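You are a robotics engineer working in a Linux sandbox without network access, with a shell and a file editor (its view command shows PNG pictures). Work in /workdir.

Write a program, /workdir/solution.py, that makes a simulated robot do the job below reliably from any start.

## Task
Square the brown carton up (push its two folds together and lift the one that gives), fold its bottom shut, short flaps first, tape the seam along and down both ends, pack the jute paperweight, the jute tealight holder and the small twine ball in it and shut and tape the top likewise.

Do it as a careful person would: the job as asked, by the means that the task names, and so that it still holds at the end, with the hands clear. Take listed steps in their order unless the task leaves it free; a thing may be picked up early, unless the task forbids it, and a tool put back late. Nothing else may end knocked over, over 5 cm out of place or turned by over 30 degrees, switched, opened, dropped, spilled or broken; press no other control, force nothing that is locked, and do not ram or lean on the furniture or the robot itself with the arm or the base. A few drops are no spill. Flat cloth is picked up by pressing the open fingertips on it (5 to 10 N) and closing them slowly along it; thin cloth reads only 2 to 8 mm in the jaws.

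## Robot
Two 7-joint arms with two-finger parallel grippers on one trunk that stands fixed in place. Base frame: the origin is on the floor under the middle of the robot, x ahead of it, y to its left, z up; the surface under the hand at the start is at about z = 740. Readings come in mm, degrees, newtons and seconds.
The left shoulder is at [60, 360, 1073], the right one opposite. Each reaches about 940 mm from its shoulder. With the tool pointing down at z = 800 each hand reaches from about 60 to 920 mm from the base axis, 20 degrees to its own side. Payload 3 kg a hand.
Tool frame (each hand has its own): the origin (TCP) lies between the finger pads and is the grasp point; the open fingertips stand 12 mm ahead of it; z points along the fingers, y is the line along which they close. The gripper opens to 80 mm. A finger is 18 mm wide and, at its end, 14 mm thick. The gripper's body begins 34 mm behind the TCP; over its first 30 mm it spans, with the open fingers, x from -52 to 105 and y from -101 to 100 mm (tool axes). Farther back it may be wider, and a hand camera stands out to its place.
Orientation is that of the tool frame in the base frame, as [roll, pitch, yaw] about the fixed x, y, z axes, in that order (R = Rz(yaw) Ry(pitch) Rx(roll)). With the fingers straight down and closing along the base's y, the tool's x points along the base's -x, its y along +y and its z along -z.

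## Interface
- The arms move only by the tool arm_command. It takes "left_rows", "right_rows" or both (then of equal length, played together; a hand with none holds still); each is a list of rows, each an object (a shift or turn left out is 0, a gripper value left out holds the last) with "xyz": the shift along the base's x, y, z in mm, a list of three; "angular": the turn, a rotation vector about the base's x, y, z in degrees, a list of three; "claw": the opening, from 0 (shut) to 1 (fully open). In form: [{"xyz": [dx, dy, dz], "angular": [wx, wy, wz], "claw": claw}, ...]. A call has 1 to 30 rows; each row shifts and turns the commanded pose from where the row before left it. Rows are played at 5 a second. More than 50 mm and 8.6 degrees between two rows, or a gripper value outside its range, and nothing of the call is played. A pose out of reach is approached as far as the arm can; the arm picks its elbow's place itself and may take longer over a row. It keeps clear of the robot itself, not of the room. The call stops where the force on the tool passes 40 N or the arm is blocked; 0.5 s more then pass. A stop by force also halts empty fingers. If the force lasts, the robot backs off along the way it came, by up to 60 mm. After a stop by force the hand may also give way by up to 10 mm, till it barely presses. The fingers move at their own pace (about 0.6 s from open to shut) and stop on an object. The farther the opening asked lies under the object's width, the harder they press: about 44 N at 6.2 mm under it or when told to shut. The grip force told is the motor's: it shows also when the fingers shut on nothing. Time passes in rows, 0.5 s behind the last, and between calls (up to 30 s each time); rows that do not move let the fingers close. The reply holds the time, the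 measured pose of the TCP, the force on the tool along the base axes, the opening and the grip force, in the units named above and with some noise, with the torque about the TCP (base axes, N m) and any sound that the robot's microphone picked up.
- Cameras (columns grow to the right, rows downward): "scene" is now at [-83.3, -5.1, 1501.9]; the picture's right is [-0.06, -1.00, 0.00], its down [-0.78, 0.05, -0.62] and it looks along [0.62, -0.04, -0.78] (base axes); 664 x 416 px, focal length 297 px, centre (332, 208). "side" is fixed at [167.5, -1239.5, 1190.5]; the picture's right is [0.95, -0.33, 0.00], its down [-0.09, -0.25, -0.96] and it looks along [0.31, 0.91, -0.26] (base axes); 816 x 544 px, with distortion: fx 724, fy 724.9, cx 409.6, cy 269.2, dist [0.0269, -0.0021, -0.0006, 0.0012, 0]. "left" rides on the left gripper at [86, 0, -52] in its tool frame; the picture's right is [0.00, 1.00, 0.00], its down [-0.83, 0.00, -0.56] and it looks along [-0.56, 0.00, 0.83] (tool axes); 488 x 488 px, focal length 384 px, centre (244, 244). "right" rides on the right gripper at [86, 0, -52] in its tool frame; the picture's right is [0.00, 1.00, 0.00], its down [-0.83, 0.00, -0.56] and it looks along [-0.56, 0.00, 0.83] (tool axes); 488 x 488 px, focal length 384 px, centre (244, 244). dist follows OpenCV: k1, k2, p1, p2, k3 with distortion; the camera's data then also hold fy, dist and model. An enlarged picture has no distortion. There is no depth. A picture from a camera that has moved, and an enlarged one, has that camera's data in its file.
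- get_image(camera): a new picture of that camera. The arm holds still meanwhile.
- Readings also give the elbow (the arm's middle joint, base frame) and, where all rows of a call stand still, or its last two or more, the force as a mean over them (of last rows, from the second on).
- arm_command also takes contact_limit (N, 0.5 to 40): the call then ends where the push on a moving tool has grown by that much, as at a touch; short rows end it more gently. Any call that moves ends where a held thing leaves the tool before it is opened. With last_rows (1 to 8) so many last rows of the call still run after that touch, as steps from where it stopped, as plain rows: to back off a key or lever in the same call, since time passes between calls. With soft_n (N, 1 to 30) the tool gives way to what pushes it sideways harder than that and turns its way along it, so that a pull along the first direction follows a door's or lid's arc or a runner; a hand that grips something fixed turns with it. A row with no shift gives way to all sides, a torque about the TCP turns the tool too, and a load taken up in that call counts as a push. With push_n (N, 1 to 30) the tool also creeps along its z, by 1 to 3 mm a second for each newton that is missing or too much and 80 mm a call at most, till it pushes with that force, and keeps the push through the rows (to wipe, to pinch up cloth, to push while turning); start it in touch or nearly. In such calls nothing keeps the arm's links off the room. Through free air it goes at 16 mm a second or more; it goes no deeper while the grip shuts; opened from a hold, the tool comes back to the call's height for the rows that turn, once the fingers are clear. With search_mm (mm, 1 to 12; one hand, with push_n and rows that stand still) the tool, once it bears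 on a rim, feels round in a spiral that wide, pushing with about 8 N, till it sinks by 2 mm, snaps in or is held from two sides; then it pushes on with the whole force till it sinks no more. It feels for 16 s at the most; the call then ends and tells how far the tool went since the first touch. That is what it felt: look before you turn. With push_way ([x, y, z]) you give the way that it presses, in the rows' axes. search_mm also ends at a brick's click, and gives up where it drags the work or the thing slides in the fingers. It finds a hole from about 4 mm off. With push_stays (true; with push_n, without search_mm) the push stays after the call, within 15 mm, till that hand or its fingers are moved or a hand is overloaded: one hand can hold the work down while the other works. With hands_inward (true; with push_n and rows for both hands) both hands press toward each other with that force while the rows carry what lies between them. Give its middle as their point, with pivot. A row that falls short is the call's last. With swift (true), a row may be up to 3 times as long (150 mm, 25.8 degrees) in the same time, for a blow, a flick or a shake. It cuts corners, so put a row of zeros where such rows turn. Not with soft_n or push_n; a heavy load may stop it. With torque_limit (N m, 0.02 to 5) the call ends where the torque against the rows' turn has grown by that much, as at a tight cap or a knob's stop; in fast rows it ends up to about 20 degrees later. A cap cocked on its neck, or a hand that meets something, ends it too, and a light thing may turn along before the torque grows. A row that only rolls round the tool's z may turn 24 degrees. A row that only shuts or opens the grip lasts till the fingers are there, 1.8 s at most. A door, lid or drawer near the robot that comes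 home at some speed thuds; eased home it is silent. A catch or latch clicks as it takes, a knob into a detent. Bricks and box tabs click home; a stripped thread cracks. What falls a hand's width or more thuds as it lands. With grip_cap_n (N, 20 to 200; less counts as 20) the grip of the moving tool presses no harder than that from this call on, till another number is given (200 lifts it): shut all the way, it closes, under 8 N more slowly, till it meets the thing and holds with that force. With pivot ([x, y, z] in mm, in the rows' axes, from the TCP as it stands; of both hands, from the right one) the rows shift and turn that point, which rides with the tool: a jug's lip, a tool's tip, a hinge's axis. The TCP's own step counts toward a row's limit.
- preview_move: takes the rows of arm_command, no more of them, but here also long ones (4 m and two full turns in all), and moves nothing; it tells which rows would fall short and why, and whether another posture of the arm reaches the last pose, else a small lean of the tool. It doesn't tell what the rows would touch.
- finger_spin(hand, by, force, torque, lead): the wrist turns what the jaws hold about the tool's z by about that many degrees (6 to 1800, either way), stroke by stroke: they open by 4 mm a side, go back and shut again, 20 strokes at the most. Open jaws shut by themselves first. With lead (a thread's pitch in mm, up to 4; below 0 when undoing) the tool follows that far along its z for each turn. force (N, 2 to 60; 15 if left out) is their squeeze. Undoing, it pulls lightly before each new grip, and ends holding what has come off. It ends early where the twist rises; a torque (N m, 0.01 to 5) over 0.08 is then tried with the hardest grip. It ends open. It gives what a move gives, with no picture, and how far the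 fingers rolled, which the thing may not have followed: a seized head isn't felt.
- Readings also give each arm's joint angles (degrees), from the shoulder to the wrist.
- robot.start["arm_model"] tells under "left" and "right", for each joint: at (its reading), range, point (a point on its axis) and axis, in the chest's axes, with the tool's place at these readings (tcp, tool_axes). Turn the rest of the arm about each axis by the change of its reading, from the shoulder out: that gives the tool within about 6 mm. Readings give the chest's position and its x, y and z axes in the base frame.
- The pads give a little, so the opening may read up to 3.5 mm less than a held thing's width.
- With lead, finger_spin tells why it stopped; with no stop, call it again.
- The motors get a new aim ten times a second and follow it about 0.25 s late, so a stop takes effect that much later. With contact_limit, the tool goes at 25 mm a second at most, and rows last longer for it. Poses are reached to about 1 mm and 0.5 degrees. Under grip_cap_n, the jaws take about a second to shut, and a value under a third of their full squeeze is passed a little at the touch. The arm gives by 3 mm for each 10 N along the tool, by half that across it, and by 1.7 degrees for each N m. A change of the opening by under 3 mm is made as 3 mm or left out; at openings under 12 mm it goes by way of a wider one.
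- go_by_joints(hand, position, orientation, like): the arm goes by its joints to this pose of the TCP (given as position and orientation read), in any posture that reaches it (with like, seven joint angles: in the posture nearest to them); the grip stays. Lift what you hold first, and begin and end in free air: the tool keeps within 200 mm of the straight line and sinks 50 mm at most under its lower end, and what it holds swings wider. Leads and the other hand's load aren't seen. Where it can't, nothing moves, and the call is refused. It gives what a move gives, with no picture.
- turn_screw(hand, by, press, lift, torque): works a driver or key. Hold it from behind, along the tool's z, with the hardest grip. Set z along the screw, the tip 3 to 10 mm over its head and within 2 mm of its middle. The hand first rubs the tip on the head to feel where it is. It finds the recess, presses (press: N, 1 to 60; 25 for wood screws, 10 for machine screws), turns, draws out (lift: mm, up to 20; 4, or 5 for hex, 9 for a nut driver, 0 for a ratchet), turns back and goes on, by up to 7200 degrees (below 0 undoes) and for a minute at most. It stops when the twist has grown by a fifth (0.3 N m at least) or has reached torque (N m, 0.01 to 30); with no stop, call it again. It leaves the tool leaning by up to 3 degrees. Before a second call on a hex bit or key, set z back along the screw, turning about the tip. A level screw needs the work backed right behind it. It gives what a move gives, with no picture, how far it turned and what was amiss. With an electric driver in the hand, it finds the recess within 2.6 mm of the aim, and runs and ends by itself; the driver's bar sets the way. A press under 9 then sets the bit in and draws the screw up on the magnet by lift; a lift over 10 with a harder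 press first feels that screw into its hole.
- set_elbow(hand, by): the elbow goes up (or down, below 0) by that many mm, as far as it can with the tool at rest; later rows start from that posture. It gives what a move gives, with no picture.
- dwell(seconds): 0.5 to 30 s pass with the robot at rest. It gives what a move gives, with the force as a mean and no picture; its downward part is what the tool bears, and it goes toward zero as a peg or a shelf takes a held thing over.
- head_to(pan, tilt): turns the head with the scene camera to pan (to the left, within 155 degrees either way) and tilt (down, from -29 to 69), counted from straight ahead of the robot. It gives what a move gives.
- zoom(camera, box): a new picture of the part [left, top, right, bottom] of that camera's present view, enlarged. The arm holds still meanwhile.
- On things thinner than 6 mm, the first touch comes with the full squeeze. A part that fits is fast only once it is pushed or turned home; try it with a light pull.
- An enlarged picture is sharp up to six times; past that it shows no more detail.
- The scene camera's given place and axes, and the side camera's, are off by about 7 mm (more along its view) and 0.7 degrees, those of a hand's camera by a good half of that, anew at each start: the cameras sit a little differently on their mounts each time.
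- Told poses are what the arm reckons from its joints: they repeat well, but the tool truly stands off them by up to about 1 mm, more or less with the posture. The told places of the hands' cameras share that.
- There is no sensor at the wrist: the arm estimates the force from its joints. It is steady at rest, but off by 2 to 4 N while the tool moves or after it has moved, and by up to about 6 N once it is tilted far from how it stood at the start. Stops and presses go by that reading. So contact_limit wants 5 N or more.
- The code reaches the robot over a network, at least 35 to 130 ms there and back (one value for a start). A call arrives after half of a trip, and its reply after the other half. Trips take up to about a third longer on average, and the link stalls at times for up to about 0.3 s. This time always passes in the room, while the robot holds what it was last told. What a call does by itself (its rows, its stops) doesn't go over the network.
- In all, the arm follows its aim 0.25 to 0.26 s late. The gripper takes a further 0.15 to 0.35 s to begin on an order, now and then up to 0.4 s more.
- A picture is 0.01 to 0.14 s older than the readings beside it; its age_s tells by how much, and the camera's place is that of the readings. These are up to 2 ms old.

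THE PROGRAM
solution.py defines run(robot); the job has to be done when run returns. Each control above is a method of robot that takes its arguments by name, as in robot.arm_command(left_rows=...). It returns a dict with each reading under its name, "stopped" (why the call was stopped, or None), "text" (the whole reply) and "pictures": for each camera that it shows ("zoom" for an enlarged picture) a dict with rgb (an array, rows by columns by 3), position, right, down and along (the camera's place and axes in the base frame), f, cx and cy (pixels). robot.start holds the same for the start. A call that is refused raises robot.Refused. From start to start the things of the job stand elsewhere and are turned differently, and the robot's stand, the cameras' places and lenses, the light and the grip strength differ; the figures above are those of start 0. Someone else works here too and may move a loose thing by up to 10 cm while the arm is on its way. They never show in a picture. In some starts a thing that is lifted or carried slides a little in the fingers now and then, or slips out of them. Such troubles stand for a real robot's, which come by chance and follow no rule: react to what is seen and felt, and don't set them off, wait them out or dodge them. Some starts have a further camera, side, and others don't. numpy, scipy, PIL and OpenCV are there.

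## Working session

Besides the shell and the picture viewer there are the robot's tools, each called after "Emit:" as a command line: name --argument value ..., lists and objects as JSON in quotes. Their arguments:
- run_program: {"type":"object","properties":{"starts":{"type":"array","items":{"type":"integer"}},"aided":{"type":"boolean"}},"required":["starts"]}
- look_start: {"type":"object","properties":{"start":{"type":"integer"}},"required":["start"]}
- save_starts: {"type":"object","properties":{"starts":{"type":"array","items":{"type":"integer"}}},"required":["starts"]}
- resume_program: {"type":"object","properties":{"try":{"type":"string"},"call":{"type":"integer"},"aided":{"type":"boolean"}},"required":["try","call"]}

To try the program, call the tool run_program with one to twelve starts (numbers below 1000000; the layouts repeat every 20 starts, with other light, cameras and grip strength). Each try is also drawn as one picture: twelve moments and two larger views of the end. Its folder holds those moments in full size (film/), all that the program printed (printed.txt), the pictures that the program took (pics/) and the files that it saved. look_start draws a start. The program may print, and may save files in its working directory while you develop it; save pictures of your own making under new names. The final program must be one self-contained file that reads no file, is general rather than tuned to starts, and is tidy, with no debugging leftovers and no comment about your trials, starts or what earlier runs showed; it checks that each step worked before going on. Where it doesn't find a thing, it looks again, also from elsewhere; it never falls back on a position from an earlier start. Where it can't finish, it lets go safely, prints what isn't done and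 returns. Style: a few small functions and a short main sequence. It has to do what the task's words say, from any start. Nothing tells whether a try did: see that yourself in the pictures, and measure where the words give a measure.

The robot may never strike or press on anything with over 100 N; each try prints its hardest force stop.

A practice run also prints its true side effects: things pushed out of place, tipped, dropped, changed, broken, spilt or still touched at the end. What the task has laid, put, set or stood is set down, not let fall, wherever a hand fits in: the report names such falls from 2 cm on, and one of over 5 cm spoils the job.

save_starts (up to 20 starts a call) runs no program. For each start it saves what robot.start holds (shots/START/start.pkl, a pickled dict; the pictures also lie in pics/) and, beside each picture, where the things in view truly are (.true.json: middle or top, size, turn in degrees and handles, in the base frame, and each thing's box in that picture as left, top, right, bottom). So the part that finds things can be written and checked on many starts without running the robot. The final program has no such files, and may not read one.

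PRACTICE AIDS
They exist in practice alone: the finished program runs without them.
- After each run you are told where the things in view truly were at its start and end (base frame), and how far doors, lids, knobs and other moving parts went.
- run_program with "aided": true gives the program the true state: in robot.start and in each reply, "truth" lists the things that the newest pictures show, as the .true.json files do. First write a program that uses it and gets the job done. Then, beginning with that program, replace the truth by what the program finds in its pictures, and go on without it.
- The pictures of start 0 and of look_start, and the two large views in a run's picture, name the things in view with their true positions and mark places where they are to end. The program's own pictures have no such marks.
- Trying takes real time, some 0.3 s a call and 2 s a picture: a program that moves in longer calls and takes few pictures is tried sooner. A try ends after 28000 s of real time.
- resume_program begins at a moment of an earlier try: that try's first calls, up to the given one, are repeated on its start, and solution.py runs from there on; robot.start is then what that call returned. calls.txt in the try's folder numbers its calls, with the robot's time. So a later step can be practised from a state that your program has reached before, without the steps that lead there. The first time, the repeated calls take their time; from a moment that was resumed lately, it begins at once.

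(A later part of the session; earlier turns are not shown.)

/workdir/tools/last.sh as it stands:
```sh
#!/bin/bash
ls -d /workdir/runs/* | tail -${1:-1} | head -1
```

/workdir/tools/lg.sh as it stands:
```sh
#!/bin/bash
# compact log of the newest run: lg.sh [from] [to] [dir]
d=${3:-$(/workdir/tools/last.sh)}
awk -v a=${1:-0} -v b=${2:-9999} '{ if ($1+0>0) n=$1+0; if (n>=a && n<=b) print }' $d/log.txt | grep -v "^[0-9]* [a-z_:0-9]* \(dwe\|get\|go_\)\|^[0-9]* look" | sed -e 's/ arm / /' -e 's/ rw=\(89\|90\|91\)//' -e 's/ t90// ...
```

```bash
cd /workdir && tools/lg.sh 77 80 runs/061_start3 | cut -c1-150; tools/lg.sh 125 126 runs/061_start6 | cut -c1-150;  sed -n '78,79p' runs/061_start3/joints.txt; sed -n '125,126p' runs/061_start6/joints.txt; echo; tools/lg.sh 148 151 runs/061_start3 | cut -c1-130; grep "^1\(49\|50\|51\) " runs/061_start3/joints.txt | cut -c1-60;  tools/lg.sh 145 148 runs/061_start6 | cut -c1-130; grep "^14[678] " runs/061_start6/joints.txt | cut -c1-60; echo; tools/lg.sh 158 171 runs/061_start7 | cut -c1-130; tools/lg.sh 226 239 runs/061_start5 | cut -c1-130
```

```text
77 squeeze:553 L[424 -108 754] F[-3 32 11] w64.1 R[434 -533 774] F[0 -28 0] w64.4 | rw=8 C[429 -236 742] y-88 t0
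78 squeeze:553 L[424 -111 754] F[1 21 7] w64.1 R[435 -530 804] F[-1 -16 2] w63.8 | rw=19 C[429 -239 742] y-88 t0
79 square_up:585 L[422 -145 778] F[0 0 -2] w64.1 R[434 -538 850] F[-2 -4 -1] w64.1 | rw=43 C[428 -277 761] y-88 t4 STOP stopped in row 20 (right hand)
TROUBLE the was stopped (stopped in row 20 (right hand): the force on the tool passed its limit at 40 N (the readings are from after the stop); the co
126 square_up:587 L[375 -155 755] F[0 2 2] w64.1 R[380 -438 901] F[2 0 -1] w64.0 | rw=94 C[379 -316 742] y-88 t0 STOP stopped in row 24 (left hand): t
TROUBLE the was stopped (stopped in row 24 (left hand): the force on the tool passed its limit at 40 N (the readings are from after the stop); the com
78 [39.4, 40.9, 13.1, 110.5, -21.2, 35.6, -20.7] [-21.9, 12.7, -2.2, 153.5, 0.1, 13.4, 64.1]
79 [29.6, 40.2, 21.9, 117.4, -17.1, 14.4, -26.5] [-33.3, 5.7, 6.3, 149.4, 16.5, 31.7, 46.0]
125 [12.2, 37.3, 43.6, 128.1, -16.1, -6.5, -28.9] [-15.0, -19.5, 0.5, 165.2, 22.6, 41.2, 55.6]
126 [32.9, 42.5, 21.1, 123.2, -14.5, 0.1, -27.4] [-21.9, -18.7, 9.8, 168.3, 7.1, 30.6, 69.8]

   fit opened carton 0.64 [ 415. -247.  743.  -90.   77.] err [-0.1  6.2  2.7 -0.  -0.4]
149 stand_up:603 L[361 -173 1184] F[0 -1 1] w40.0 | rw=77 C[415 -253 742] y-90 t0
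151 stand_up:604 L[270 -157 1083] F[1 0 1] w40.0 
TROUBLE the left hand fell short
149 [29.5, 14.5, 36.2, 85.2, -8.2, 86.9, 5.7] [-14.9, -33.5,
151 [46.8, 15.7, 42.5, 109.0, -61.8, 95.6, -46.2] [-14.9, -3
   fit opened carton 0.67 [ 378. -312.  744.  -89.   78.] err [-1.2  3.7  3.7 -0.6 -0.1]
146 stand_up:603 L[325 -237 1186] F[1 1 -1] w40.0 | rw=78 C[379 -316 742] y-88 t0
148 stand_up:604 L[245 -225 1098] F[4 -3 -1] w40.0 
TROUBLE the left hand fell short
146 [38.0, 24.8, 37.9, 72.2, -13.9, 91.3, 13.5] [-13.3, -34.
148 [58.6, 29.6, 37.4, 84.9, -57.9, 107.3, -38.2] [-13.3, -3

158 take_gun:738 R[458 -547 772] F[-2 2 1] w22.0 | bbf=51 Fbf=53 rbf=88 C[301 -172 876] y-91
160 lay_tape:765 R[458 -547 922] F[0 2 -3] w22.0 
161 roll:757 R[388 -10 1066] F[-3 2 -6] w22.0 | bbf=51 Fbf=53 lbf=88 rbf=88 C[301 -172 876] y-91
163 roll:757 R[389 -16 1066] F[-2 3 -7] w22.0 
165 press:762 R[389 -24 1066] F[-3 2 -6] w22.0 
166 press:762 R[388 -32 1066] F[-3 3 -6] w22.0 | bbf=51 Fbf=53 lbf=88 rbf=88 C[301 -180 876] y-90
167 press:762 R[389 -40 1066] F[-3 2 -5] w22.0 | bbf=51 Fbf=53 lbf=88 rbf=88 C[300 -188 876] y-90
169 put_gun_back:792 R[388 -40 1207] F[-2 2 -7] w22.0 | bbf=51 Fbf=53 lbf=88 rbf=88 C[300 -189 876] y-90
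170 put_gun_back:793 R[385 -483 1214] F[-3 4 -5] w22.0 | bbf=51 Fbf=53 rbf=88 C[300 -189 876] y-90
227 lay_tape:765 R[720 -642 922] F[-2 2 -4] w22.0 | bbf=50 C[537 -101 876] y-157
228 roll:757 R[734 -113 1131] F[-2 -2 -2] w22.0 | bbf=50 Fbf=52 lbf=88 rbf=87 C[537 -101 876] y-157
229 roll:757 R[720 -119 1064] F[-1 -2 -3] w22.0 
231 roll:757 R[713 -121 1066] F[0 -2 -4] w22.0 
233 press:762 R[706 -123 1066] F[-1 -1 -4] w22.0 | bbf=50 Fbf=52 lbf=88 rbf=87 C[537 -102 876] y-157
234 press:762 R[700 -126 1066] F[0 -1 -3] w22.0 | bbf=50 Fbf=52 lbf=88 rbf=87 C[528 -104 877] y-156
235 press:762 R[692 -129 1066] F[0 -1 -2] w22.0 | bbf=50 Fbf=52 lbf=88 rbf=87 C[519 -104 876] y-156 t88
237 put_gun_back:792 R[693 -129 1208] F[0 -2 -4] w22.0 | bbf=50 Fbf=50 lbf=87 rbf=87 C[531 -105 876] y-156
238 put_gun_back:793 R[286 -308 1216] F[0 -3 -2] w22.0 | bbf=50 Fbf=50 rbf=87 C[531 -105 876] y-156
```

```bash
cd /workdir && wc -l final/*.py && cat final/a_core.py
```

```text
  222 final/a_core.py
  157 final/b_eyes.py
  117 final/b_fit.py
  410 final/c_steps.py
   35 final/d_job.py
   69 final/shim.py
    5 final/z_aided.py
   17 final/z_exp.py
   10 final/z_main.py
   11 final/z_res.py
 1053 total
"""Square a flat carton up, shut and tape its bottom, pack three things, shut and tape its top.

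Poses are 4 x 4 matrices in mm. A carton's frame has x along its seam (to the robot's right),
y across it (away from the robot) and z up; a gun's has its origin in the roller, x from the
handle to the roller and y towards the roll of tape.
"""
from contextlib import suppress
from functools import partial

import cv2
import numpy as np
from scipy.optimize import least_squares
from scipy.spatial.transform import Rotation

X, Y, Z = np.eye(3)
LEFT, RIGHT = HANDS = ("left", "right")
SIDE = {LEFT: -1, RIGHT: 1}

TABLE = 740.0
LONG, SHORT, WALL, FLAP = 240.0, 170.0, 101.0, 85.0
END, FLANK = 123.5, 88.5                    # from the carton's middle to its outer faces
RIM_BOTTOM, RIM_TOP = 927.0, 843.5          # height of the long flaps' creases, on end and upright
GUN_HEIGHT = TABLE + 30.5                   # of the roller's middle when the gun lies on the table
TIP, ROLLER = 12.0, 12.5                    # fingertips ahead of the TCP; radius of the gun's roller


class Trouble(Exception):
    """A step did not go as it should."""


def require(condition, complaint):
    if not condition:
        raise Trouble(complaint)


# ---------------------------------------------------------------- geometry

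def vec(*values):
    return np.array(values, float)


def unit(vector):
    return vector / np.linalg.norm(vector)


def lean(start, towards, degrees):
    """The direction `start`, turned by some degrees towards another at right angles to it."""
    return start * np.cos(np.radians(degrees)) + towards * np.sin(np.radians(degrees))


def rigid(point=(0, 0, 0), rotation=np.eye(3)):
    pose = np.eye(4)
    pose[:3, :3], pose[:3, 3] = rotation, point
    return pose


def shift(x=0, y=0, z=0):
    return rigid((x, y, z))


def spin(axis, degrees):
    return rigid(rotation=Rotation.from_rotvec(axis * degrees, degrees=True).as_matrix())


def place(x, y, z, yaw):
    return shift(x, y, z) @ spin(Z, yaw)


def carried(pose, points):
    return points @ pose[:3, :3].T + pose[:3, 3]


def yaw_of(pose):
    return np.degrees(np.arctan2(pose[1, 0], pose[0, 0]))


def tool(point, along, camera):
    """A hand with its TCP at `point`, its fingers `along` and its camera towards `camera`."""
    camera = unit(camera - along * (camera @ along))
    return rigid(point, np.column_stack([camera, np.cross(along, camera), along]))


def step_between(start, end):
    """The shift and the rotation vector (degrees) from one pose to another."""
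    turn = Rotation.from_matrix(end[:3, :3] @ start[:3, :3].T)
    return end[:3, 3] - start[:3, 3], turn.as_rotvec(degrees=True)


def blend(start, end, share):
    move, turn = step_between(start, end)
    return rigid(start[:3, 3] + move * share, spin(turn, share)[:3, :3] @ start[:3, :3])


def both(frame, pose_of, *values, **named):
    """One pose for each hand, from a function of the hand's side."""
    return {hand: frame @ pose_of(SIDE[hand], *values, **named) for hand in HANDS}


# ---------------------------------------------------------------- the arms

PARKED = {hand: tool(vec(350, -600 * SIDE[hand], 1080), -Z, -X) for hand in HANDS}
PARKED_JOINTS = [-13, -33, -25, 148, -15, 63, -27]


class Arms:
    """The robot, moved by absolute poses."""

    def __init__(self, robot):
        self.robot, self.readings, self.aim, self.heard = robot, dict(robot.start), {}, ""
        self.settle()

    def call(self, control, **arguments):
        try:
            reply = getattr(self.robot, control)(**arguments)
        except self.robot.Refused as refusal:
            raise Trouble(f"a move was refused ({refusal})") from None
        self.readings.update(reply)
        self.heard += reply["text"].partition("heard:")[2].partition("\n")[0]
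        return reply

    def pose(self, hand):
        turn = Rotation.from_euler("xyz", self.readings[hand + "_orientation"], degrees=True)
        return rigid(self.readings[hand + "_position"], turn.as_matrix())

    def force(self, hand):
        return vec(*self.readings[hand + "_force"])

    def width(self, hand):
        return self.readings[hand + "_gripper_width"]

    def wait(self, seconds=0.5):
        self.call("dwell", seconds=seconds)

    def settle(self, *hands):
        """Take the measured poses as the aims; only right for hands that touch nothing."""
        self.wait()
        self.aim.update({hand: self.pose(hand) for hand in hands or HANDS})

    def grip(self, opening, *hands, force=200):
        rows = {hand + "_rows": [{"claw": opening / 80}] for hand in hands}
        self.call("arm_command", **rows, grip_cap_n=force)

    def move(self, *stages, step=40, turn=7, jaws=None, exact=True, **options):
        """Go in straight lines through stages, each {hand: pose}, by `step` mm a row at most.

        Low over the table a hand sinks so slowly that it cannot strike hard.
        """
        aims, rows = dict(self.aim), []
        for stage in stages:
            steps = {hand: step_between(aims[hand], pose) for hand, pose in stage.items()}
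            count = int(np.ceil(max(max(np.linalg.norm(move) / step, np.linalg.norm(by) / turn, 0.1,
                                        -move[2] / 14 * (stage[hand][2, 3] < 1030))
                                    for hand, (move, by) in steps.items())))
            rows += [{hand: {"xyz": (move / count).tolist(), "angular": (by / count).tolist()}
                      for hand, (move, by) in steps.items()}] * count
            aims.update(stage)
        hands = [hand for hand in HANDS if any(hand in stage for stage in stages)]
        claw = {} if jaws is None else {"claw": jaws / 80}
        for first in range(0, len(rows), 30):
            played = {hand + "_rows": [{**row.get(hand, {}), **claw} for row in rows[first:first + 30]]
                      for hand in hands}
            stopped = self.call("arm_command", **played, **options)["stopped"]
            if stopped:
                break
        if stopped or "push_n" in options:
            aims.update({hand: self.pose(hand) for hand in hands})
        self.aim = aims
        require(not stopped or "contact_limit" in options, f"the arm was stopped ({stopped})")
        for hand in hands:
            move, by = map(np.linalg.norm, step_between(self.aim[hand], self.pose(hand)))
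            require(move < 15 and by < 8 or not exact, f"the {hand} hand fell short")
        return stopped

    def go(self, hand, *poses, **options):
        return self.move(*({hand: pose} for pose in poses), **options)

    def rise(self, height, *hands, **options):
        self.move({hand: shift(z=height) @ self.aim[hand] for hand in hands}, **options)

    def press(self, hand, way, give, point=(0, 0, 0), reach=25):
        """Push along `way` till a point that rides with the tool has given way by `give` mm.

        The arm's lag and the jaws' prying tell small forces better than the force reading does.
        Returns how far the aim went.
        """
        start, width, depth = self.aim[hand], self.width(hand), 0.0
        while True:
            lag = way @ ((self.aim[hand] - self.pose(hand)) @ vec(*point, 1))[:3]
            missing = give - lag - 4 * max(0, self.width(hand) - width - 0.3)
            if missing < 0.5:
                return depth
            depth += missing
            require(depth < reach, f"the {hand} hand met nothing to press on")
            self.go(hand, *[rigid(way * depth) @ start] * 3, step=3)

    def swing(self, hand, pose, joints):
        """Go to a pose in free air, in the posture nearest to `joints` or else in a straight line."""
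        angles = Rotation.from_matrix(pose[:3, :3]).as_euler("xyz", degrees=True)
        try:
            self.call("go_by_joints", hand=hand, position=pose[:3, 3].tolist(),
                      orientation=angles.tolist(), like=joints)
        except Trouble:
            self.go(hand, pose)
        self.aim[hand] = self.pose(hand)

    def put_back(self, hand, grip):
        """Set what a hand still holds down where it was taken."""
        if self.width(hand) > 15:
            self.settle(hand)
            self.rise(max(0, 1030 - self.aim[hand][2, 3]), hand)
            self.go(hand, shift(z=240) @ grip, shift(z=45) @ grip)
            self.go(hand, grip, contact_limit=12)
            self.grip(min(80, self.width(hand) + 22), hand)
        self.park(hand)

    def park(self, *hands):
        """Go straight up over everything on the table, then aside."""
        hands = [hand for hand in hands if np.linalg.norm(self.aim[hand] - PARKED[hand]) > 10]
        for hand in hands:
            self.rise(max(0, 1080 - self.aim[hand][2, 3]), hand, exact=False)
        for hand in hands:
            self.swing(hand, PARKED[hand], PARKED_JOINTS)
```

```bash
cd /workdir && cat final/b_fit.py
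```

```text
# ---------------------------------------------------------------- outlines in pictures

def hue(*weights):
    """What makes a thing stand out from its ground, as weights on log red, green and blue."""
    return lambda logs: logs @ np.float32(weights)


RED, GREEN, BROWN, GREY = hue(3, -3, 0), hue(-2, 3, -1), hue(4, 0, -4), hue(-4, 0, 4)
WOOD, LIT_WOOD, JUTE = hue(8, -12, 4), hue(9.3, -12, 4), hue(8, -6, -2)


def card(logs):
    """Yellower than the table, but not as orange as the roll of tape."""
    return hue(-4, 12, -8)(logs) - 2 * np.maximum(0, BROWN(logs) - 4.5)


def prism(corners, bottom, top):
    return np.array([(x, y, z) for z in (bottom, top) for x, y in corners], float)


def block(length, width, bottom, top, x=0, y=0):
    return prism([(x + a * length / 2, y + b * width / 2) for a in (-1, 1) for b in (-1, 1)], bottom, top)


def drum(radius, bottom, top, x=0, y=0):
    return prism([(x, y) + radius * lean(X, Y, angle)[:2] for angle in range(0, 360, 20)], bottom, top)


class Shape:
    """Convex parts whose corners lie at `fixed` plus an arm that turns from `start` to `towards`."""

    def __init__(self, name, tint, *fixed, start=0, towards=0):
        self.name, self.tint, self.fixed, self.start, self.towards = name, tint, np.vstack(fixed), start, towards
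        self.parts = np.split(np.arange(len(self.fixed)), np.cumsum([len(part) for part in fixed])[:-1])

    def corners(self, states):
        """The corners in the base frame for each state (x, y, z, yaw, angle of the arms)."""
        local = self.fixed + lean(self.start, self.towards, states[:, 4, None, None])
        return local @ Rotation.from_euler("z", states[:, 3:4], degrees=True).inv().as_matrix() + states[:, None, :3]


class View:
    """A picture, with its camera put right by `offset` along the camera's own axes."""

    def __init__(self, picture, offset=(0, 0, 0)):
        self.axes = vec(picture["right"], picture["down"], picture["along"])
        self.eye = picture["position"] + vec(*offset) @ self.axes
        self.focal, self.centre = picture["f"], vec(picture["cx"], picture["cy"]) - 0.5
        self.rgb = np.float32(picture["rgb"])

    def project(self, points):
        local = (points - self.eye) @ self.axes.T
        return local[..., :2] / np.maximum(local[..., 2:], 1) * self.focal + self.centre

    def tinted(self, tint, blur):
        return cv2.GaussianBlur(tint(np.log(self.rgb + 6)), (0, 0), blur)

    @staticmethod
    def sample(image, pixels):
        return cv2.remap(image, np.float32(pixels), None, cv2.INTER_LINEAR, borderValue=np.nan)

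    def contrast(self, shape, states, reach):
        """For each state, how well its outline parts the shape's tint from the ground, from -1 to 1."""
        pixels = self.project(shape.corners(states))
        hulls = [part[cv2.convexHull(np.float32(pixels[0, part]), returnPoints=False)[:, 0]] for part in shape.parts]
        starts, ends = np.concatenate(hulls), np.concatenate([np.roll(hull, -1) for hull in hulls])
        lengths = np.linalg.norm(pixels[0, ends] - pixels[0, starts], axis=1)
        spots = np.interp(np.arange(0.5, 120) / 120 * lengths.sum(), np.r_[0, lengths.cumsum()], range(len(starts) + 1))
        edge = spots.astype(int)
        runs = pixels[:, ends[edge]] - pixels[:, starts[edge]]
        points = pixels[:, starts[edge]] + runs * (spots - edge)[:, None]
        inward = runs[..., ::-1] * (-reach, reach) / (np.linalg.norm(runs, axis=2, keepdims=True) + 1e-6)
        image = self.tinted(shape.tint, reach / 2)
        steps = self.sample(image, points + inward) - self.sample(image, points - inward)
        return np.nan_to_num(np.tanh(steps)).mean(axis=1)

    def fit(self, shape, guess, spread):
        """The state within `spread` of the guess whose outline fits best, and how well it does."""
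        random, guess, spread = np.random.default_rng(0), vec(*guess), vec(*spread)
        size = np.ptp(shape.fixed, axis=0)[:2].max()
        reach = min(spread[0] / 5, size / 6, 20) * self.focal / np.linalg.norm(guess[:3] - self.eye)
        states = guess + random.uniform(-1, 1, (15000, 5)) * spread * np.repeat([0, 0.25, 1], [1, 2999, 12000])[:, None]
        for turn in range(20):
            scores = self.contrast(shape, states, max(2.0, reach * 0.75 ** turn))
            best = states[np.argsort(-scores)[:40]]
            base, plus, minus = best[random.integers(40, size=(3, 600))]
            states = np.vstack([best, np.clip(base + 0.8 * (plus - minus), guess - spread, guess + spread)])
        return best[0], scores.max()


def lying_tube(name):
    """The carton on a long wall, flat or opened; its arms are the short walls."""
    walls = np.repeat([0, SHORT + 1], 4)[:, None]
    return Shape(name, card, block(LONG + 1, WALL + 2 * FLAP, 0, 7), start=walls * X, towards=walls * Z)


def open_tube(rim):
    """The standing carton with its upper flaps up; its arms are the short walls."""
    walls = np.tile([-FLANK, FLANK], 4)[:, None]
    return Shape("open carton", card, block(2 * END, 0, TABLE - rim, FLAP - 1), start=walls * X, towards=walls * Y)


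def folded_box(rim):
    """The standing carton with its upper flaps folded in; its arms are the long flaps."""
    creases, still = block(LONG, 2 * FLANK, 0, 0)[:4], np.zeros((8, 3))
    return Shape("folded carton", card, np.vstack([block(2 * END, 2 * FLANK, TABLE - rim, 1), creases]),
                 start=np.vstack([still, [FLAP * Z] * 4]), towards=np.vstack([still, -creases * Y * FLAP / FLANK]))


FLAT, LYING = lying_tube("flat carton"), lying_tube("opened carton")
GUN = Shape("tape gun", RED, block(128, 22, -14, 14, -232, 33), drum(37, 27, 27, -105.3, 60))
BOARD = Shape("board", GREY, block(150, 300, 0, 9))
PAPERWEIGHT = Shape("jute paperweight", JUTE, block(99, 53, 3, 30))
HOLDER = Shape("jute tealight holder", JUTE, drum(27, 2, 39))
BALL = Shape("small twine ball", GREEN, np.vstack([drum(27, 15, 27), drum(17, 3, 39)]))
```

```bash
cd /workdir && cat final/b_eyes.py
```

```text
# ---------------------------------------------------------------- finding things

HAND_CAMERA = rigid((86, 0, -52), np.column_stack([Y, lean(-X, -Z, 34), lean(Z, -X, 34)]))
GOOD_FIT = 0.33
# The table that carton and hands need: half widths (second row) by the distance ahead of or behind the middle.
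FLAT_ROOM = [85, 95, 145, 160], [252, 227, 227, -300]
WORK_ROOM = [35, 45, 95, 150, 160], [240, 152, 130, 45, -300]


def state_of(pose, angle=0):
    return vec(*pose[:3, 3], yaw_of(pose), angle)


def top_of(shape, state):
    corners = shape.corners(state[None])[0]
    return vec(*(corners.min(axis=0) + corners.max(axis=0))[:2] / 2, corners[:, 2].max())


class Eyes:
    """Finds things with the cameras, and keeps where they were last seen or put."""

    def __init__(self, arms):
        self.arms, self.offsets = arms, {camera: (0, 0, 0) for camera in HANDS + ("scene",)}
        self.carton = self.gun_home = self.board = self.flat_place = self.work = None
        self.angle, self.touched, self.things = 2, False, {}

    def view(self, camera):
        return View(self.arms.call("get_image", camera=camera)["pictures"][camera], self.offsets[camera])

    def look(self, hand, target, distance, tilt=12, bearing=0):
        """A hand's picture of a point, from the robot's side of it or `bearing` degrees left of that."""
        self.arms.park(*set(HANDS) - {hand})
        back = lean(-X, Y, bearing)
        up, down = lean(Z, back, tilt), lean(-back, Z, tilt)
        camera = rigid(target + distance * up, np.column_stack([np.cross(up, down), down, -up]))
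        self.arms.go(hand, camera @ np.linalg.inv(HAND_CAMERA), jaws=80, exact=False)
        self.arms.settle(hand)
        return self.view(hand)

    def search(self, shape, guess, turn, bend=0):
        """Look for a thing all round a guess with the head's camera."""
        for pan in (0, 25, -25):
            self.arms.call("head_to", pan=pan, tilt=52)
            state, score = self.view("scene").fit(shape, guess, (280, 280, 0, turn, bend))
            if score > GOOD_FIT:
                return state
        raise Trouble(f"the {shape.name} was not found")

    def find(self, hand, shape, pose, angle=0, turn=25, bend=0, **viewpoint):
        """The pose and the angle of a thing, from a hand's picture that has it in the middle."""
        guess = state_of(pose, angle)
        for _ in range(4):
            view = self.look(hand, top_of(shape, guess), **viewpoint)
            state, score = view.fit(shape, guess, (110, 110, 5, turn, bend))
            state[2] = guess[2]
            if score < GOOD_FIT:
                self.arms.park(hand)
                state = self.search(shape, guess, turn, bend)
            elif np.linalg.norm(state[:2] - guess[:2]) < 35:
                return place(*state[:4]), state[4]
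            guess = state
        raise Trouble(f"the {shape.name} could not be made out")

    def calibrate(self, hand, shape, pose, angle=0):
        """Learn how a hand's camera sits on its mount from three views of a thing of known height."""
        guess, self.offsets[hand] = state_of(pose, angle), (0, 0, 0)
        views = [self.look(hand, top_of(shape, guess), 400, bearing=bearing) for bearing in (-45, 0, 45)]
        seen = np.concatenate([view.fit(shape, guess, (45, 45, 18, 8, 0))[0][:3] - guess[2] * Z for view in views])
        effects = np.vstack([np.column_stack([-view.axes.T, X, Y]) for view in views])
        answer = np.linalg.lstsq(effects, seen, rcond=None)[0]
        require(abs(effects @ answer - seen).max() < 4, f"the {hand} camera's views did not agree")
        self.offsets[hand] = answer[:3]
        self.arms.park(hand)
        return place(*answer[3:], *guess[2:4])

    def survey(self):
        """Find the carton, the gun and the board, and choose the places to work at."""
        self.arms.park(*HANDS)
        self.carton, self.gun_home, board = (place(*self.search(shape, guess, turn)[:4]) for shape, guess, turn in (
            (FLAT, (560, -120, TABLE, -90, 2), 45), (GUN, (700, -600, GUN_HEIGHT, 0, 0), 45),
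            (BOARD, (580, 230, TABLE, 0, 0), 90)))
        self.board = self.calibrate(LEFT, BOARD, board)
        self.board = self.find(LEFT, BOARD, self.board, distance=400)[0]
        self.arms.park(LEFT)
        self.carton = self.calibrate(RIGHT, FLAT, self.carton, 2)
        self.things = dict.fromkeys((PAPERWEIGHT, HOLDER, BALL), self.board @ shift(z=9))
        self.gun_home = self.gun()
        middle = (self.carton @ shift(85))[:3, 3]
        edge = self.table_edge(middle)
        x = max(385, edge + np.interp(edge, [420, 500], [80, 62]))
        y = np.interp(x, [400, 500, 505], [-170, -230, -150])
        self.work = place(x, self.free_spot(x, y, WORK_ROOM)[0], TABLE, -90)
        nearest = max(edge + 45, 375)
        choices = np.arange(nearest, max(nearest + 1, min(middle[0], 480)), 5)
        x = max(choices, key=lambda x: min(self.free_spot(x, 0, FLAT_ROOM)[1], 10) + x / 10)
        self.flat_place = place(x, self.free_spot(x, middle[1], FLAT_ROOM)[0], TABLE, -90) @ shift(-85)

    def table_edge(self, middle):
        """The x of the table's near edge, where the wood begins on both sides of the flat carton."""
        view = self.look(RIGHT, middle - 100 * X, 480)
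        grid = middle + np.array([[(x, y, 0) for y in np.r_[-300:-210:3, 212:300:3]] for x in range(-350, -40, 2)])
        ahead, behind = view.project(grid + 4 * X), view.project(grid - 4 * X)
        wood, lit = view.tinted(WOOD, 1.5), view.tinted(LIT_WOOD, 1.5)
        steps = np.minimum(view.sample(lit, ahead) - view.sample(lit, behind),
                           view.sample(wood, ahead) - view.sample(wood, view.project(middle[None, None] + 30 * Y)))
        steps = np.nan_to_num(np.tanh(steps)).mean(axis=1)
        require(steps.max() > 0.2, "the table's edge was not found")
        return grid[steps.argmax(), 0, 0]

    def free_spot(self, x, y, room):
        """The y nearest to the one given that leaves the room between gun and board, and the play there."""
        corners = BOARD.fixed[[0, 1, 3, 2]]
        board = carried(self.board, np.vstack(np.linspace(corners, np.roll(corners, 1, axis=0), 60)))
        gun = carried(self.gun_home, [*drum(53, 0, 0, -105.3, 60), *np.linspace((-298, 44, 0), (12, 20, 0), 30)])
        right = max(gun[:, 1] + np.interp(abs(gun[:, 0] - x) - 20, *room))
        left = min(board[:, 1] - np.interp(abs(board[:, 0] - x), *room))
        middle = (left + right) / 2
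        return np.clip(y, min(right, middle), max(left, middle)), left - right

    def flat(self):
        self.carton = self.find(RIGHT, FLAT, self.carton, 2, distance=420)[0]
        return self.carton

    def lying(self):
        self.carton, self.angle = self.find(LEFT, LYING, self.carton, self.angle, bend=45,
                                            distance=380, tilt=30, bearing=60)
        return self.carton

    def open_box(self, hand=LEFT, bend=0):
        self.carton, self.angle = self.find(hand, open_tube(self.carton[2, 3]), self.carton, self.angle,
                                            bend=bend, distance=320)
        return self.carton

    def shut_box(self):
        self.carton = self.find(LEFT, folded_box(self.carton[2, 3]), place(*self.carton[:3, 3], -120), 70,
                                turn=70, bend=20, distance=340)[0]
        return self.carton

    def check_tape(self, box):
        """See from each end that the strip runs along the seam and down that end."""
        for hand in HANDS:
            side = SIDE[hand]
            view = self.look(hand, carried(box, vec(60 * side, 0, 0)), 300, 42, -80 * side)
            spots = vec(*[(side * u, 0, 2) for u in range(10, 120, 20)], (side * END, 0, -12), (side * END, 0, -30), (side * END, 0, -50))
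            logs = view.tinted(lambda logs: logs, 2)
            near, left, right, far = (view.sample(logs, view.project(carried(box, spots + v * Y))[None])[0] for v in (-42, -8, 8, 42))
            log("   tape", hand, (100 * np.linalg.norm(left + right - near - far, axis=1) / 2).astype(int))

    def gun(self):
        return self.find(RIGHT, GUN, self.gun_home, distance=330)[0]

    def thing(self, shape):
        self.things[shape] = self.find(LEFT, shape, self.things[shape], turn=90 * (shape is PAPERWEIGHT),
                                       distance=280, tilt=20)[0]
        return self.things[shape]
```

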